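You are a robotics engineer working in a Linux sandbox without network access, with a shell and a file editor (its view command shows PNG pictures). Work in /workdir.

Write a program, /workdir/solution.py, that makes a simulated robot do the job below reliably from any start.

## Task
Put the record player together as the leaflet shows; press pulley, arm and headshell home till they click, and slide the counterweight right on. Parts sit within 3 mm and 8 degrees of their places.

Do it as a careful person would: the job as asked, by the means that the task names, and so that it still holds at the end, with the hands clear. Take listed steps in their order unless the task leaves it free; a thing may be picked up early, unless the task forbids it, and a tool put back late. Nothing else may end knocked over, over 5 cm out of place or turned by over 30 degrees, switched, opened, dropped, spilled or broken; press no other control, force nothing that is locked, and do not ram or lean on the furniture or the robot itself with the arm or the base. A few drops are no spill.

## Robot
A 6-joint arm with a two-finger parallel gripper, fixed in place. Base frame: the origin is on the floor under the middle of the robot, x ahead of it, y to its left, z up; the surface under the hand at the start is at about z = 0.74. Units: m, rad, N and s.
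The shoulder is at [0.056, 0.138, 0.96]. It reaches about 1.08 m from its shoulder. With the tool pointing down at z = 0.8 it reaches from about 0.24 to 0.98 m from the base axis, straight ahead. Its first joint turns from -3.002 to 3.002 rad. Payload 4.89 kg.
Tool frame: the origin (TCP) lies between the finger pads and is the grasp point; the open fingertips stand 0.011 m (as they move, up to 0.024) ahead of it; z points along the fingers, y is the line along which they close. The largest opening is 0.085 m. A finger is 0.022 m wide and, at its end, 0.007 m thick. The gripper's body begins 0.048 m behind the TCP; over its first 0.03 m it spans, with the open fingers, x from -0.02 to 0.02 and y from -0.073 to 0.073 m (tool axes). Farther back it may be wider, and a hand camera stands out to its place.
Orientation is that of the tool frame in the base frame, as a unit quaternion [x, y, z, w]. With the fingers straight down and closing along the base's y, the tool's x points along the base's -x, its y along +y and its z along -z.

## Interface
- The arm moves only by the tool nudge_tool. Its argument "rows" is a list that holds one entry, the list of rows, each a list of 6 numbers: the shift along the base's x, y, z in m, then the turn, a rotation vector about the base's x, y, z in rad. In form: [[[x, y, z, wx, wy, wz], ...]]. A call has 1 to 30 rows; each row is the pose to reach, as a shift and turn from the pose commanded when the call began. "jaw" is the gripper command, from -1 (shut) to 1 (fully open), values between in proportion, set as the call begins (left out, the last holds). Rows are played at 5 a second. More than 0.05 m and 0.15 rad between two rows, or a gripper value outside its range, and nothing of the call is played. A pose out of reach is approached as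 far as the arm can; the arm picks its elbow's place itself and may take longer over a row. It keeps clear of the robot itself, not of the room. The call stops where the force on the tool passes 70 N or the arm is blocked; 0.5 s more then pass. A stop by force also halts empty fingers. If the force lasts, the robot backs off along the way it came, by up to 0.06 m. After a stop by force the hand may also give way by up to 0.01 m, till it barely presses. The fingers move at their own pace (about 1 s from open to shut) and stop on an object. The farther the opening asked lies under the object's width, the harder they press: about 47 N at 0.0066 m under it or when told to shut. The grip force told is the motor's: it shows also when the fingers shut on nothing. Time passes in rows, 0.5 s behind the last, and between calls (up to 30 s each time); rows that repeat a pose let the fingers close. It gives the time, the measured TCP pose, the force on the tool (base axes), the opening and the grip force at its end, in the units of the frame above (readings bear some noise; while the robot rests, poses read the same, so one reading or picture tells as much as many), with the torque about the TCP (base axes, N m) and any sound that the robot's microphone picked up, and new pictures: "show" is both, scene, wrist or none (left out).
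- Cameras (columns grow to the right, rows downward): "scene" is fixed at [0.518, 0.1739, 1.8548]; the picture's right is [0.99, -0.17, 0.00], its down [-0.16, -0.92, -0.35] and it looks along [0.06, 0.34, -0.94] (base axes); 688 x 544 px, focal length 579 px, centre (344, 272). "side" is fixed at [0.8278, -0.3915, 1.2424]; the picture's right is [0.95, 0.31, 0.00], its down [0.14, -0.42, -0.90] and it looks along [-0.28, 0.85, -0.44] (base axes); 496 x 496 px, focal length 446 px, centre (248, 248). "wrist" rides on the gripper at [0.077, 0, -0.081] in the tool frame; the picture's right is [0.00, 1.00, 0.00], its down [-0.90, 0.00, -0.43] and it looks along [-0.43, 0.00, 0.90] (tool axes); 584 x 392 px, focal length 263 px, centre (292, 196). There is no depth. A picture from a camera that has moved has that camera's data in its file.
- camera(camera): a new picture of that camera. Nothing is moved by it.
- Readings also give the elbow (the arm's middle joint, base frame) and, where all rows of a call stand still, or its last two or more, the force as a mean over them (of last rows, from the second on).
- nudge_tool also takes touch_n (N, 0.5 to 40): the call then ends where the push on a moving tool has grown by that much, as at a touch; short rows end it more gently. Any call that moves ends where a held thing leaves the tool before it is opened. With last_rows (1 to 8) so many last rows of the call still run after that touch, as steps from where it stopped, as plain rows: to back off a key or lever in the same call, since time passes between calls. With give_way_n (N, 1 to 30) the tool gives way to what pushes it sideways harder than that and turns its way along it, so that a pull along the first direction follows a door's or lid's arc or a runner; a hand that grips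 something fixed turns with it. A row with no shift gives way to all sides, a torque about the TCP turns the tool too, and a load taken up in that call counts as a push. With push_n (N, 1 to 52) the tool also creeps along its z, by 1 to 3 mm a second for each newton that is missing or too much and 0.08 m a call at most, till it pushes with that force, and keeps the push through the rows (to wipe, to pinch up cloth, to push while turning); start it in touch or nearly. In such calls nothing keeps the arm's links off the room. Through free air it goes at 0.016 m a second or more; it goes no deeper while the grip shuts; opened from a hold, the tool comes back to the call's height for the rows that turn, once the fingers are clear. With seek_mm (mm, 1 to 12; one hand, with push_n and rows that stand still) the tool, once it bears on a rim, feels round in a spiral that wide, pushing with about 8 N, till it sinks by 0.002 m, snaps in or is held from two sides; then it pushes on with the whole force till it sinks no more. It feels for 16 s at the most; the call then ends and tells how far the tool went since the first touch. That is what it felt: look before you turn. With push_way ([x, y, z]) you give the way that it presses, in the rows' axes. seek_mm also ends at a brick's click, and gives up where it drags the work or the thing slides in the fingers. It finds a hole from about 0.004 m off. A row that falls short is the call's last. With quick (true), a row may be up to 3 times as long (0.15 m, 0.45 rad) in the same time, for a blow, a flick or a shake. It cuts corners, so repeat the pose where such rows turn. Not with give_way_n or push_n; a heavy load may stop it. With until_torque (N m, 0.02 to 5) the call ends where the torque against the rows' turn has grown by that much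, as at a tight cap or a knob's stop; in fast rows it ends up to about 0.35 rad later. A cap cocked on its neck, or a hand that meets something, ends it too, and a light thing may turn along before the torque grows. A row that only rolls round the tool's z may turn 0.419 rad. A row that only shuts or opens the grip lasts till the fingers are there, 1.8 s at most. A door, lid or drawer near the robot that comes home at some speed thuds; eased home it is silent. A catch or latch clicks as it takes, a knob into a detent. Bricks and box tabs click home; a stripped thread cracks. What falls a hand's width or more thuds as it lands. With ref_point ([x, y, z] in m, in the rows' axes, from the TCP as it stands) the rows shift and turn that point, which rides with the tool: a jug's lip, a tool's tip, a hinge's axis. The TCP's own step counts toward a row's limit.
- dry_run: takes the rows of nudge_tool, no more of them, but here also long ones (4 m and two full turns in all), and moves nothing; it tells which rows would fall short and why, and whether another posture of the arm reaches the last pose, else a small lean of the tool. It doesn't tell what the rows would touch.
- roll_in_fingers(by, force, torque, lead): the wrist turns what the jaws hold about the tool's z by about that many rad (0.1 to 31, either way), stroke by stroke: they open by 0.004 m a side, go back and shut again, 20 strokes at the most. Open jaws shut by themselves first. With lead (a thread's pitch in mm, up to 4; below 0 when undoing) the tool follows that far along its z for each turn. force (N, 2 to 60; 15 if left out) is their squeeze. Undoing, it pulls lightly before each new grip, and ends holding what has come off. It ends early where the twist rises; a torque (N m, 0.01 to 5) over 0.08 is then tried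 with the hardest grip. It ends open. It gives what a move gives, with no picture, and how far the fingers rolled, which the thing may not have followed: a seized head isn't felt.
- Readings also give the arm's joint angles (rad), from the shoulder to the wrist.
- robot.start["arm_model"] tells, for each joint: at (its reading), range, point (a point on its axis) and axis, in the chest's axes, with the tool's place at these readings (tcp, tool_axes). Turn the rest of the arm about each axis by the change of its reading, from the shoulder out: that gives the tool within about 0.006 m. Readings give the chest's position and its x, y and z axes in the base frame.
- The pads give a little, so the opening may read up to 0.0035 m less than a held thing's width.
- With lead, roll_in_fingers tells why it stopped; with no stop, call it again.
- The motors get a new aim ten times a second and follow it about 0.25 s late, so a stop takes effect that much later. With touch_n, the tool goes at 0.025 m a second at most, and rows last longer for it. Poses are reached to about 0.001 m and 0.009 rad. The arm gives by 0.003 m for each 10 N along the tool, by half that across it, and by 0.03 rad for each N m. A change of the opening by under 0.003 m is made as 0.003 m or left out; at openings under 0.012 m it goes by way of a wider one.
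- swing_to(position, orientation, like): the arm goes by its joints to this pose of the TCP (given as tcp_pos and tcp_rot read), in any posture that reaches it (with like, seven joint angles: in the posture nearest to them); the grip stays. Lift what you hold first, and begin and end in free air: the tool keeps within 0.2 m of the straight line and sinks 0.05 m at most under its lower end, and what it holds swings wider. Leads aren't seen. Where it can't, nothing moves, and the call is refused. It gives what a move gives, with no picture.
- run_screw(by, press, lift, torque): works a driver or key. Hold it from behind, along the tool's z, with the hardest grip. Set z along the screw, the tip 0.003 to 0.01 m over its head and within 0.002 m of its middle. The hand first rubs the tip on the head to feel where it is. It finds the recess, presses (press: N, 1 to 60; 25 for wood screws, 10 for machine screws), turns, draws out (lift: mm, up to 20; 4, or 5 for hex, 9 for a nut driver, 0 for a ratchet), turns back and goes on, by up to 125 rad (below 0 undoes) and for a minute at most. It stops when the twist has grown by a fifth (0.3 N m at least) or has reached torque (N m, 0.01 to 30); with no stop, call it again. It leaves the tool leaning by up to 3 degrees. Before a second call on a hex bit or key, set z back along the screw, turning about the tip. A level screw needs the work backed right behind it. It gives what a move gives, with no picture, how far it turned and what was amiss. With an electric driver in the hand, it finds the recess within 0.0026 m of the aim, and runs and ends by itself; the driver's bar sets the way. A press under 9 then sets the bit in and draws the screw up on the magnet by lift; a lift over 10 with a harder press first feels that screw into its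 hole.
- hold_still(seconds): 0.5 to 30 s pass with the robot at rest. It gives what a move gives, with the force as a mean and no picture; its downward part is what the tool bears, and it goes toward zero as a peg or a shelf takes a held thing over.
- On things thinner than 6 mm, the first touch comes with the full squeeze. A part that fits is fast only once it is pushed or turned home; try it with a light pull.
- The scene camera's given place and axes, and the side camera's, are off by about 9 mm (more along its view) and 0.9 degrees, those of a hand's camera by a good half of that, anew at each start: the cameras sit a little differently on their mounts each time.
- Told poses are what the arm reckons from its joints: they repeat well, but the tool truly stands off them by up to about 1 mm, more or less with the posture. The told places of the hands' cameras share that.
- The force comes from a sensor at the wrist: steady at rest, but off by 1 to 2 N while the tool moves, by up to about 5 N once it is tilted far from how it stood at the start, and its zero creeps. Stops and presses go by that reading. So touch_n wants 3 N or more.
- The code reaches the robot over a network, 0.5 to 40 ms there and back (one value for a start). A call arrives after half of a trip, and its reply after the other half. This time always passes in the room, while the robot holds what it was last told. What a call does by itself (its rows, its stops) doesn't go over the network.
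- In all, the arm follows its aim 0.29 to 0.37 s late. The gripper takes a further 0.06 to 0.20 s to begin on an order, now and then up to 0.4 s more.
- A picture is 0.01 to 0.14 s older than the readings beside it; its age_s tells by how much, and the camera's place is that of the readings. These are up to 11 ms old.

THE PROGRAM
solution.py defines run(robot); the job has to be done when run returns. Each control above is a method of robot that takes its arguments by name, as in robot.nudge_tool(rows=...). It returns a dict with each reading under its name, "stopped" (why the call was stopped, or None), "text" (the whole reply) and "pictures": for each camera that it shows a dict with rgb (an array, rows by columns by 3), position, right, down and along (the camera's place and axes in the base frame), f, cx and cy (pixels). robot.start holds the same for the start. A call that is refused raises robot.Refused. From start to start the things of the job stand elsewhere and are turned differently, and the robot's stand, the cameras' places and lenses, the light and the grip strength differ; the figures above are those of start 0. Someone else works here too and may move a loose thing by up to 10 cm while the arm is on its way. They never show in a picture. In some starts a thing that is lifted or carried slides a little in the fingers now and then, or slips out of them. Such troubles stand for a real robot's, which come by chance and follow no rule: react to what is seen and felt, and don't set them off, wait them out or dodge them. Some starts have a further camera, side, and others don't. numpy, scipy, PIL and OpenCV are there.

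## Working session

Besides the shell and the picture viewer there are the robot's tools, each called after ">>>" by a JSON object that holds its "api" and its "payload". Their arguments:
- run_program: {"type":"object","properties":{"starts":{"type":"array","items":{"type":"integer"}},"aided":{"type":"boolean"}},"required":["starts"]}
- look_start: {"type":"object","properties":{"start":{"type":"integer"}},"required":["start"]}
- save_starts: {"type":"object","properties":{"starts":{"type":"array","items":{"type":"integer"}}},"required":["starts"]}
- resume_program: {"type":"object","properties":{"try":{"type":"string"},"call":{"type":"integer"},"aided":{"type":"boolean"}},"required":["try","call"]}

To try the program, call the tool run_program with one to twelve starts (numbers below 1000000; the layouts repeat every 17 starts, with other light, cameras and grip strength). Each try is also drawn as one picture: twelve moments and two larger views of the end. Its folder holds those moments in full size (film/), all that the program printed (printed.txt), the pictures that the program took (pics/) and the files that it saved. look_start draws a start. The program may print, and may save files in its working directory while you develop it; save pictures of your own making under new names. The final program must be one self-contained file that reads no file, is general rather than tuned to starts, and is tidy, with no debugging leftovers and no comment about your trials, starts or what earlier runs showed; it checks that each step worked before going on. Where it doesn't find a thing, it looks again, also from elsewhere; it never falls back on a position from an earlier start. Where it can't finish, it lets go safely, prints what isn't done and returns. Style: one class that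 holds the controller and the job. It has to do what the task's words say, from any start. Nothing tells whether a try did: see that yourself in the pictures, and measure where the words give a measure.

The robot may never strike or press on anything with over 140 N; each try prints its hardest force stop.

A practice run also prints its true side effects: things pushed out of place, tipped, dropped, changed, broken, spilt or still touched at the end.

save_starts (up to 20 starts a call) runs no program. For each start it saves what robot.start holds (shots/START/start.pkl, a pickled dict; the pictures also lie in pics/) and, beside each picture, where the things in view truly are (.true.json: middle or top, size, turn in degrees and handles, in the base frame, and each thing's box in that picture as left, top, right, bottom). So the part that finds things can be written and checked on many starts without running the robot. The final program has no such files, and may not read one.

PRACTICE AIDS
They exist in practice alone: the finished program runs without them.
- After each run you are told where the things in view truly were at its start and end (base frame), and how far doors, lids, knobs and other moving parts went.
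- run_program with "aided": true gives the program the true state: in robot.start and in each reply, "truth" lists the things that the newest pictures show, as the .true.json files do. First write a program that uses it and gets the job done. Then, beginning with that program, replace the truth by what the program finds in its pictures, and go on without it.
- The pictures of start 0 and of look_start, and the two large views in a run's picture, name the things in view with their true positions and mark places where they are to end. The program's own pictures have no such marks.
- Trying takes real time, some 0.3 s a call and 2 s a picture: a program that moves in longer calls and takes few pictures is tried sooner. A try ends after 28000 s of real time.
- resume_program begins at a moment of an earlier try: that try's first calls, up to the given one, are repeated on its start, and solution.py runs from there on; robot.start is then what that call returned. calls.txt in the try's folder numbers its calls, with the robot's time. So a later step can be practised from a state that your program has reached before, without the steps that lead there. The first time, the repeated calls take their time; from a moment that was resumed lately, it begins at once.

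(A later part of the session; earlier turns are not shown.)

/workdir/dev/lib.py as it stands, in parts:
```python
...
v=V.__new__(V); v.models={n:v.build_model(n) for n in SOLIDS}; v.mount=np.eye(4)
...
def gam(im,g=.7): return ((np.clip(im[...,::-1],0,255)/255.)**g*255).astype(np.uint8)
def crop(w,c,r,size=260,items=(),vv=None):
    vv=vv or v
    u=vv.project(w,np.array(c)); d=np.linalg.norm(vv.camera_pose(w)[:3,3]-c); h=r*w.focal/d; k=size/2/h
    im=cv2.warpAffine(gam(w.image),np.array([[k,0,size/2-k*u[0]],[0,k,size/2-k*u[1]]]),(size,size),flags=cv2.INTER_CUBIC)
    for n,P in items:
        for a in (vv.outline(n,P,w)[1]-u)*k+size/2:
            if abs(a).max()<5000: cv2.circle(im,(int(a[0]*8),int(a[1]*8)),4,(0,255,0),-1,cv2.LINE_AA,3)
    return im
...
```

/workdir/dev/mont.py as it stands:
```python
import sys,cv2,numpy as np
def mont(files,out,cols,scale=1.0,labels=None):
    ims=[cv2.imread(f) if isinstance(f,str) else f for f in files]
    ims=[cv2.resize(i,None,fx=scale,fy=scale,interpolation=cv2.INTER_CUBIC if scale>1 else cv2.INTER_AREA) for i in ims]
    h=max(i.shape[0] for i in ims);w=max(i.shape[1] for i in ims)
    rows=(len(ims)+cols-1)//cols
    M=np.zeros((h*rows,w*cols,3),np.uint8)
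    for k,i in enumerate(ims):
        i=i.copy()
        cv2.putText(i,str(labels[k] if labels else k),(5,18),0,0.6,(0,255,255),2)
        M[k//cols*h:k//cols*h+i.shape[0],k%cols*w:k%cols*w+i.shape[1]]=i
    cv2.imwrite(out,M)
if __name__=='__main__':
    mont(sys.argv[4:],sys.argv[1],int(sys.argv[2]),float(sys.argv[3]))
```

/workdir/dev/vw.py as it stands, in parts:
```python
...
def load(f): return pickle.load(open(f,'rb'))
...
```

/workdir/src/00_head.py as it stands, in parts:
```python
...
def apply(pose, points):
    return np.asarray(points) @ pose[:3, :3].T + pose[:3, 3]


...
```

```bash
cd /workdir/runs/009_start18 && cut -c1-330 log.txt | head -120
```

```text
#25 t44 survey 0
#39 t83 stock [  1.8   4.  -11.8  -0.4   0.3  -0.6] 0.7396974012734365 ['plinth', 'leaflet', 'tray', 'platter', 'mat', 'weight', 'hub', 'idler', 'arm', 'counterweight', 'headshell', 'pulley']
#47 t126 inspect pulley 0.92 [ 457.1 -252.8  746.3] up [0.0, 0.0, 1.0] truth d[ 0.1  0.2 -0.7] tilt 0
#47 t126 plan pulley cost 0.6 slants 0 0 w14 o30 r30 seat 1 1s
#54 t138 creep short 0.1 [ 0.2  0.7 -0.1]
  #55 t140 {'jaw': -1.0} n2 p[ 457.4 -252.8  765.9] F[ 0.   0.8 -0.1] w14.1 
#56 t141 pick pulley [ 0.1 -0.  -0.3 -0.  -0.   0. ] l 0.92 w 14.1
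#60 t147 inhand 0.47 [-0.2 -0.   0.   0.  -0.1 -0. ]
#60 t147 base plinth 0.77 [ 0.1 -0.2 -0.5 -0.  -0.  -0. ]
#63 t154 creep short 5.3 [-0.8  0.2  3.1]
#72 t165 inspect pulley 0.88 [421.8  75.  805.7] up [0.0, 0.0, 1.0] truth d[-0.2 -0.  -0.3] tilt 0
#72 t165 misfit pulley [1.7 0.3 0.1]
  #73 t168 {'jaw': -1.0} n1 p[428.1  76.2 873.4] F[-0.4 -0.2  0. ] w0.0 
#75 t172 creep short 8.6 [-0.3  1.3  0.5]
  #76 t174 {'push_n': 20} n8 p[421.7  75.1 836.6] F[-4.8  1.9 20.6] w0.0 
  #77 t177 {'push_n': 35} n8 p[421.5  75.2 835.4] F[-9.4  4.7 36.2] w0.0 heard: snap
#87 t189 inspect pulley 0.91 [421.6  75.1 804.4] up [0.0, -0.0, 1.0] truth d[-0.4  0.1 -0.6] tilt 0
#87 t189 misfit pulley [0.4 0.1 0.1]
#94 t199 inspect idler 1.01 [ 587.7 -193.2  762.2] up [0.0, 0.0, 1.0] truth d[-0.3 -0.2 -0.8] tilt 0
#94 t199 plan idler cost 0.1 slants 0 0 w40 o56 r56 seat 1 0s
#101 t210 creep short -0.5 [-0.2  0.3  0.2]
  #102 t212 {'jaw': -1.0} n2 p[ 588.2 -193.2  778.1] F[-0.3  0.2  0.2] w40.0 
#103 t213 pick idler [ 0.1  0.1 -0.   0.   0.  -0. ] l 1.00 w 40.0
#107 t219 inhand 0.89 [-0.5  0.   0.4  0.   0.1 -0. ]
#107 t219 base plinth 0.90 [-0.1  0.3  0.3  0.  -0.   0.1]
#110 t226 creep short 1.3 [-0.5  0.1  3.7]
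#119 t238 inspect idler 0.92 [444.7  60.9 805.3] up [-0.0, 0.0, 1.0] truth d[-0.3 -0.1 -0.7] tilt 0
#119 t238 misfit idler [1.  0.1 0.1]
#127 t250 inspect hub 1.06 [ 837.6 -375.1  765.7] up [-0.0, 0.0, 1.0] truth d[ 0.6 -0.1 -1.3] tilt 0
#127 t250 plan hub cost 0.1 slants 0 0 w42 o58 r58 seat 1 0s
#134 t262 creep short 0.3 [-0.3  0.7  0.2]
  #135 t264 {'jaw': -1.0} n2 p[ 837.9 -375.2  775.3] F[-0.4  0.8  0.1] w41.6 
#136 t265 pick hub [ 0.   0.2 -0.4  0.   0.  -0. ] l 1.06 w 41.6
#141 t273 inhand 0.68 [-0.2  0.1 -0.   0.  -0.  -0. ]
#141 t273 base plinth 0.78 [-0.1  0.1 -0.1 -0.  -0.  -0.1]
#144 t280 creep short 3.5 [-0.1  0.   0.7]
#153 t292 inspect hub 1.06 [479.8  39.1 812.8] up [-0.0, -0.0, 1.0] truth d[-0.2  0.1 -0.2] tilt 0
#153 t292 misfit hub [0.3 0.5 0.1]
#160 t304 inspect platter 1.17 [613.6 356.5 774.2] up [-0.0, -0.0, 1.0] truth d[-0.4 -0.5 -0.8] tilt 0
#160 t304 plan platter cost 0.3 slants 0 0 w48 o64 r64 seat 1 1s
#167 t317 creep short 0.3 [-0.5  0.2 -0.6]
  #168 t319 {'jaw': -1.0} n2 p[613.9 356.9 788.1] F[ 0.4  0.  -0.7] w47.4 
#169 t320 pick platter [ 0.3  0.1  0.  -0.1  0.1 -0. ] l 1.17 w 47.4
#174 t328 inhand 1.03 [-0.7  0.2  0.2 -0.   0.2 -0.1]
#174 t328 base plinth 0.13 [-0.1 -0.  -0.  -0.   0.   0. ]
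#178 t338 creep short 4.5 [-0.6  0.4 -5.3]
#187 t351 inspect platter 1.17 [479.3  39.3 818.4] up [-0.0, -0.0, 1.0] truth d[-0.7  0.3 -0.6] tilt 0
#187 t351 misfit platter [0.4 1.  0.1]
#195 t364 inspect mat 1.06 [828.7 376.1 770.2] up [-0.0, -0.0, 1.0] truth d[-0.3  0.1 -0.8] tilt 0
#195 t364 plan mat cost 0.7 slants 5 5 w48 o64 r64 seat 1 3s
#202 t380 creep short -0.9 [-0.6 -0.6  0.4]
  #203 t381 {'jaw': -1.0} n2 p[828.3 375.1 788.4] F[-0.4 -0.5  0.2] w46.7 
#204 t382 pick mat [ 0.5  0.2  0.3 -0.1  0.1 -0. ] l 1.09 w 46.7
#208 t389 inhand 0.57 [ 1.2  0.2  0.5 -0.   0.9 -0. ]
#208 t389 base plinth 0.21 [ 0.1  0.2  0.3 -0.   0.   0.1]
#211 t397 creep short 6.7 [-0.5  0.6  0.8]
#220 t410 inspect mat 1.10 [479.4  39.1 825.4] up [0.0, -0.0, 1.0] truth d[-0.6  0.1  0.4] tilt 0
#220 t410 misfit mat [0.7 1.  0.1]
#227 t421 inspect weight 0.84 [ 767.7 -177.4  765.6] up [-0.0, 0.0, 1.0] truth d[-0.3  0.6 -1.4] tilt 0
#227 t421 plan weight cost 0.1 slants 0 0 w38 o54 r54 seat 1 0s
#234 t433 creep short -0.8 [-1.2  0.2  0.7]
  #235 t435 {'jaw': -1.0} n2 p[ 767.5 -177.5  792.2] F[-0.9  1.1  0.3] w37.8 
#236 t436 pick weight [-0.2  0.   0.4  0.   0.  -0. ] l 0.85 w 37.8
#240 t442 inhand 0.79 [-0.  -0.2  0.3 -0.   0.4 -0. ]
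#240 t442 base plinth 0.49 [ 0.1 -0.  -0.6 -0.   0.  -0.1]
#243 t450 creep short 4.4 [-1.2  0.5 -2. ]
#252 t461 inspect weight 0.80 [479.7  39.7 843.3] up [-0.0, -0.0, 1.0] truth d[-0.3 -0.3 -0.7] tilt 0
#252 t461 misfit weight [0.7 0.9 0.1]
#259 t472 inspect arm 0.90 [ 673.4 -346.9  770. ] up [-0.0, -0.0, 1.0] truth d[ 0.4  1.1 -1. ] tilt 0
#259 t472 plan arm cost 0.3 slants 0 0 w26 o42 r42 seat 1 0s
#266 t486 creep short 0.3 [-0.5 -0.3 -0.1]
  #267 t487 {'jaw': -1.0} n2 p[ 709.9 -349.1  795.6] F[-0.9 -0.1  0. ] w25.9 
#268 t488 pick arm [-0.3 -0.3  1.9 -0.   0.1  0.1] l 0.98 w 25.9
#273 t496 inhand 1.00 [ 0.1 -0.1  0.2  0.  -0.4  0.1]
#273 t496 base plinth 0.48 [-0.2 -0.6 -0.1 -0.   0.   0. ]
#276 t503 creep short 7.3 [0.  0.2 0.2]
#286 t518 inspect arm 0.93 [619.9  89.9 834.8] up [0.0, 0.0, 1.0] truth d[-0.1 -0.1  0.8] tilt 1
#286 t518 misfit arm [3.  0.5 0.4]
  #287 t522 {'jaw': -1.0} n1 p[587.3  85.  985. ] F[-0.5 -0.1 -0.1] w0.0 
#289 t527 creep short 7.3 [-0.8  0.   0.3]
  #290 t530 {'push_n': 20} n8 p[612.  126.8 879.3] F[-4.9  0.5 19. ] w0.0 
  #291 t532 {'push_n': 35} n8 p[611.6 127.  878.3] F[-9.6  2.2 34. ] w0.0 heard: snap
#301 t545 inspect arm 0.96 [620.1  90.7 833.4] up [0.0, -0.0, 1.0] truth d[ 0.1 -0.3 -0.6] tilt 0
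#301 t545 misfit arm [1.6 0.3 0.2]
#308 t558 inspect counterweight 0.88 [ 738.9 -275.1  765.6] up [-1.0, 0.0, -0.0] truth d[-0.1  0.9 -0.4] tilt 90
#308 t558 plan counterweight cost 0.2 slants 0 0 w30 o46 r46 seat 1 0s
#315 t570 creep short 0.1 [-0.8  0.1 -0.4]
  #316 t571 {'jaw': -1.0} n2 p[ 739.1 -275.2  782.9] F[-0.5  0.6 -0.1] w30.1 
#317 t572 pick counterweight [ 0.2 -0.3 -0.1 -0.  -0.   0.4] l 0.93 w 30.1
#322 t583 inhand 0.73 [ 0.5 -0.4  0.4  0.  -0.6 -0. ]
#322 t583 base arm 0.97 [ 0.2 -0.3  0.1 -0.4 -0.1  0. ]
#326 t594 creep short 4.2 [-1.6  1.7 -0.9]
#335 t607 inspect counterweight 0.62 [604.  159.  843.1] up [0.0, -1.0, 0.0] truth d[-0.   0.  -0.9] tilt 90
#335 t607 misfit counterweight [0.2 0.2 0.4]
#342 t618 inspect headshell 0.76 [ 581.6 -274.3  758.6] up [-0.02, -0.0, 1.0] truth d[-0.4  0.7 -0.4] tilt 90
#342 t618 plan headshell cost 0.3 slants 1 0 w17 o33 r33 seat 1 0s
#349 t631 creep short 0.2 [-0.5  0.  -0.1]
  #350 t632 {'jaw': -1.0} n2 p[ 582.1 -268.7  781.8] F[-0.3 -0.1 -0.1] w17.6 
#351 t633 pick headshell [ 0.1 -0.2 -0.5 -0.  -0.  -0. ] l 0.76 w 17.6
#356 t644 inhand 0.64 [ 0.2 -0.3  0.1  0.   0.1  0.1]
#356 t644 base arm 0.43 [-0.1  0.7 -0.6  0.2  0.  -0.3]
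  #359 t650 {'touch_n': 6} n13 p[645.  -16.6 863.6] F[ 0.  -1.1 -1.2] w17.6 heard: snap | stopped in row 13: touch
#359 t650 creep short 4.3 [ 0.  -1.1 -1.2]
  #360 t653 {'push_n': 10} n8 p[644.9 -16.4 863.7] F[ 2.1 -9.4 -1.7] w17.6 
  #361 t655 {'push_n': 17} n8 p[645.2 -15.  863.5] F[  3.4 -16.   -2. ] w17.6 
  #362 t657 {'push_n': 25} n8 p[646.9  -7.8 863.5] F[ 14.6 -16.6  -4.7] w17.6 
#374 t674 inspect headshell 0.73 [653.9  -6.8 840.5] up [0.0, 0.0, 1.0] truth d[-0.1  0.2 -0.5] tilt 90
#374 t674 misfit headshell [-7.3  3.8  1.8]
#374 t674 SETBACK there is no way to grip the headshell
#381 t692 inspect headshell 0.74 [654.   -6.9 840.4] up [0.0, 0.0, 1.0] truth d[ 0.   0.1 -0.6] tilt 90
#381 t692 misfit headshell [-7.2  3.8  1.9]
#381 t692 SETBACK there is no way to grip the headshell
#388 t708 inspect headshell 0.73 [653.9  -6.7 840.6] up [0.0, 0.0, 1.0] truth d[-0.1  0.3 -0.4] tilt 90
#388 t708 misfit headshell [-7.4  3.8  1.9]
#388 t708 SETBACK there is no way to grip the headshell
#395 t725 inspect headshell 0.72 [654.1  -6.7 840. ] up [0.0, 0.0, 1.0] truth d[ 0.1  0.3 -1. ] tilt 90
#395 t725 misfit headshell [-7.4  3.8  1.8]
#395 t725 SETBACK there is no way to grip the headshell
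#395 t725 END ['pulley', 'idler', 'hub', 'platter', 'mat', 'weight', 'arm', 'counterweight'] real 552
```

```bash
cd /workdir/runs/009_start18 && python3 - <<'E'
import pickle,glob
last=None
for f in sorted(glob.glob('d_*.pk')):
    T=pickle.load(open(f,'rb'))['truth']; c=[(T[k]['centre'],T[k]['yaw']) for k in ('record player leaflet','peg stand') if k in T]
    if c!=last: print(f,c)
    last=c
E
sed -n '193,206p;245,260p' calls.txt | cut -c1-150; ls -la --time-style=full-iso pics | awk '{print $7,$9}' | sed -n '4,12p;60,70p'; du -sh .
```

```text
d_025_survey.pk [([0.945, -0.125, 0.873], -92.0), ([0.722, 0.366, 0.76], -85.0)]
d_204_pick_mat.pk [([0.945, -0.125, 0.873], -92.0), ([0.72, 0.365, 0.76], -85.0)]
193 361.5 s camera
194 364.1 s nudge_tool
195 364.1 s camera
196 369.4 s nudge_tool
197 372.4 s nudge_tool
198 372.4 s camera
199 374.4 s nudge_tool
200 374.4 s camera
201 376.5 s nudge_tool
202 379.5 s nudge_tool
203 381.4 s nudge_tool
204 382.4 s nudge_tool
205 387.2 s nudge_tool
206 387.2 s camera
245 452.1 s nudge_tool
246 453.3 s nudge_tool
247 456.1 s nudge_tool
248 456.1 s camera
249 458.7 s nudge_tool
250 458.7 s camera
251 460.9 s nudge_tool
252 460.9 s camera
253 462.6 s nudge_tool
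254 466.6 s nudge_tool
255 466.6 s camera
256 469.6 s nudge_tool
257 469.6 s camera
258 472.0 s nudge_tool
259 472.0 s camera
260 475.8 s nudge_tool
00:00:00.000000000 000_scene.json
00:00:00.000000000 000_scene.png
00:00:00.000000000 000_side.json
00:00:00.000000000 000_side.png
00:00:00.000000000 000_wrist.json
00:00:00.000000000 000_wrist.png
00:00:00.000000000 004_wrist.json
00:00:00.000000000 004_wrist.png
00:00:00.000000000 007_wrist.json
00:00:00.000000000 085_wrist.json
00:00:00.000000000 085_wrist.png
00:00:00.000000000 088_wrist.json
00:00:00.000000000 088_wrist.png
00:00:00.000000000 090_wrist.json
00:00:00.000000000 090_wrist.png
00:00:00.000000000 103_wrist.json
00:00:00.000000000 103_wrist.png
00:00:00.000000000 105_wrist.json
00:00:00.000000000 105_wrist.png
00:00:00.000000000 107_wrist.json
162M	.
```

View /workdir/runs/009_start18/film.png

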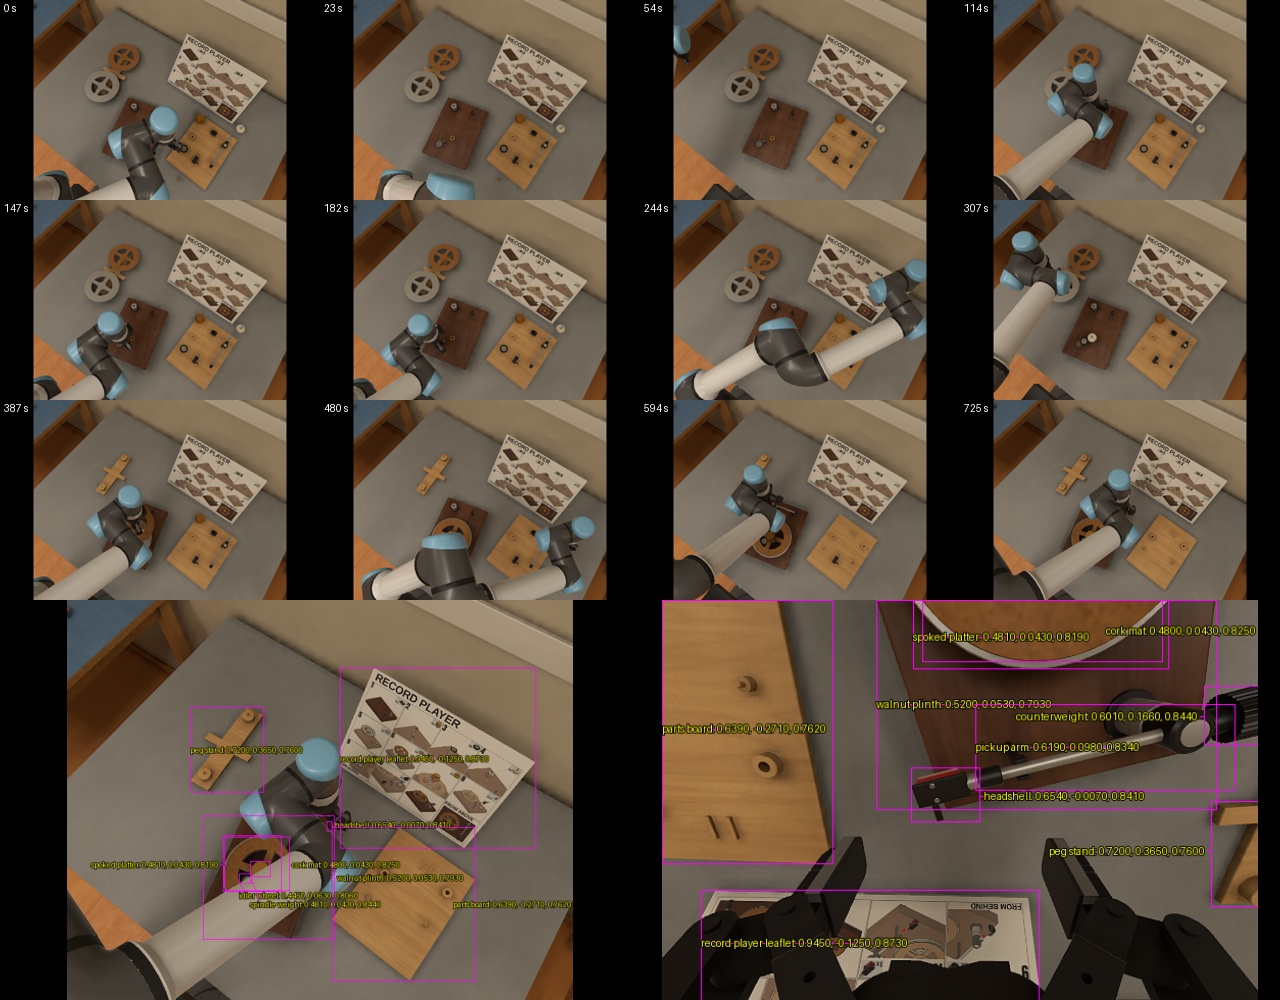

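```bash
cd /workdir && df -h . | tail -1 && cat > dev/dv.py <<'E'
from lib import *
def ld(f):
    D=pickle.load(open(f,'rb')); v.mount=D['mount']; v.grey=D['grey']; v.poses=D['poses']; v.table=D['table']; v.shoulder=np.array([.06,0,.96]); v.hands={}; v.grip_lists={}
    D['views']=[SimpleNamespace(**{**w,'image':np.float32(w['image'])}) for w in D['views']]; return D
if __name__=='__main__':
    run=glob.glob('/workdir/runs/'+sys.argv[1]+'*')[0]; size=int(sys.argv[2]); ims=[];lab=[]
    for pat in sys.argv[3:]:
      for f in sorted(glob.glob(run+'/d_'+pat+'*.pk')):
        D=ld(f)
        for w in D['views']:
            w.image[~w.free]=w.image[~w.free]*[.8,.8,1]+[0,0,18]
            if D['items']: n,P=D['items'][0]; ims.append(crop(w,apply(P,v.models[n].middle),v.models[n].size*.55+.012,size,D['items']))
            else: ims.append(cv2.resize(gam(w.image),(size,size*392//584),interpolation=cv2.INTER_AREA))
            lab.append(f.split('/')[-1][2:-3][:16])
    mont(ims,'/workdir/dev/a.png',min(len(ims),1500//size),1,lab)
E
cd dev && python3 dv.py 009 300 '*hand' '356_base'
```

```text
/dev/vda        252G  2.2G   79G   3% /
```

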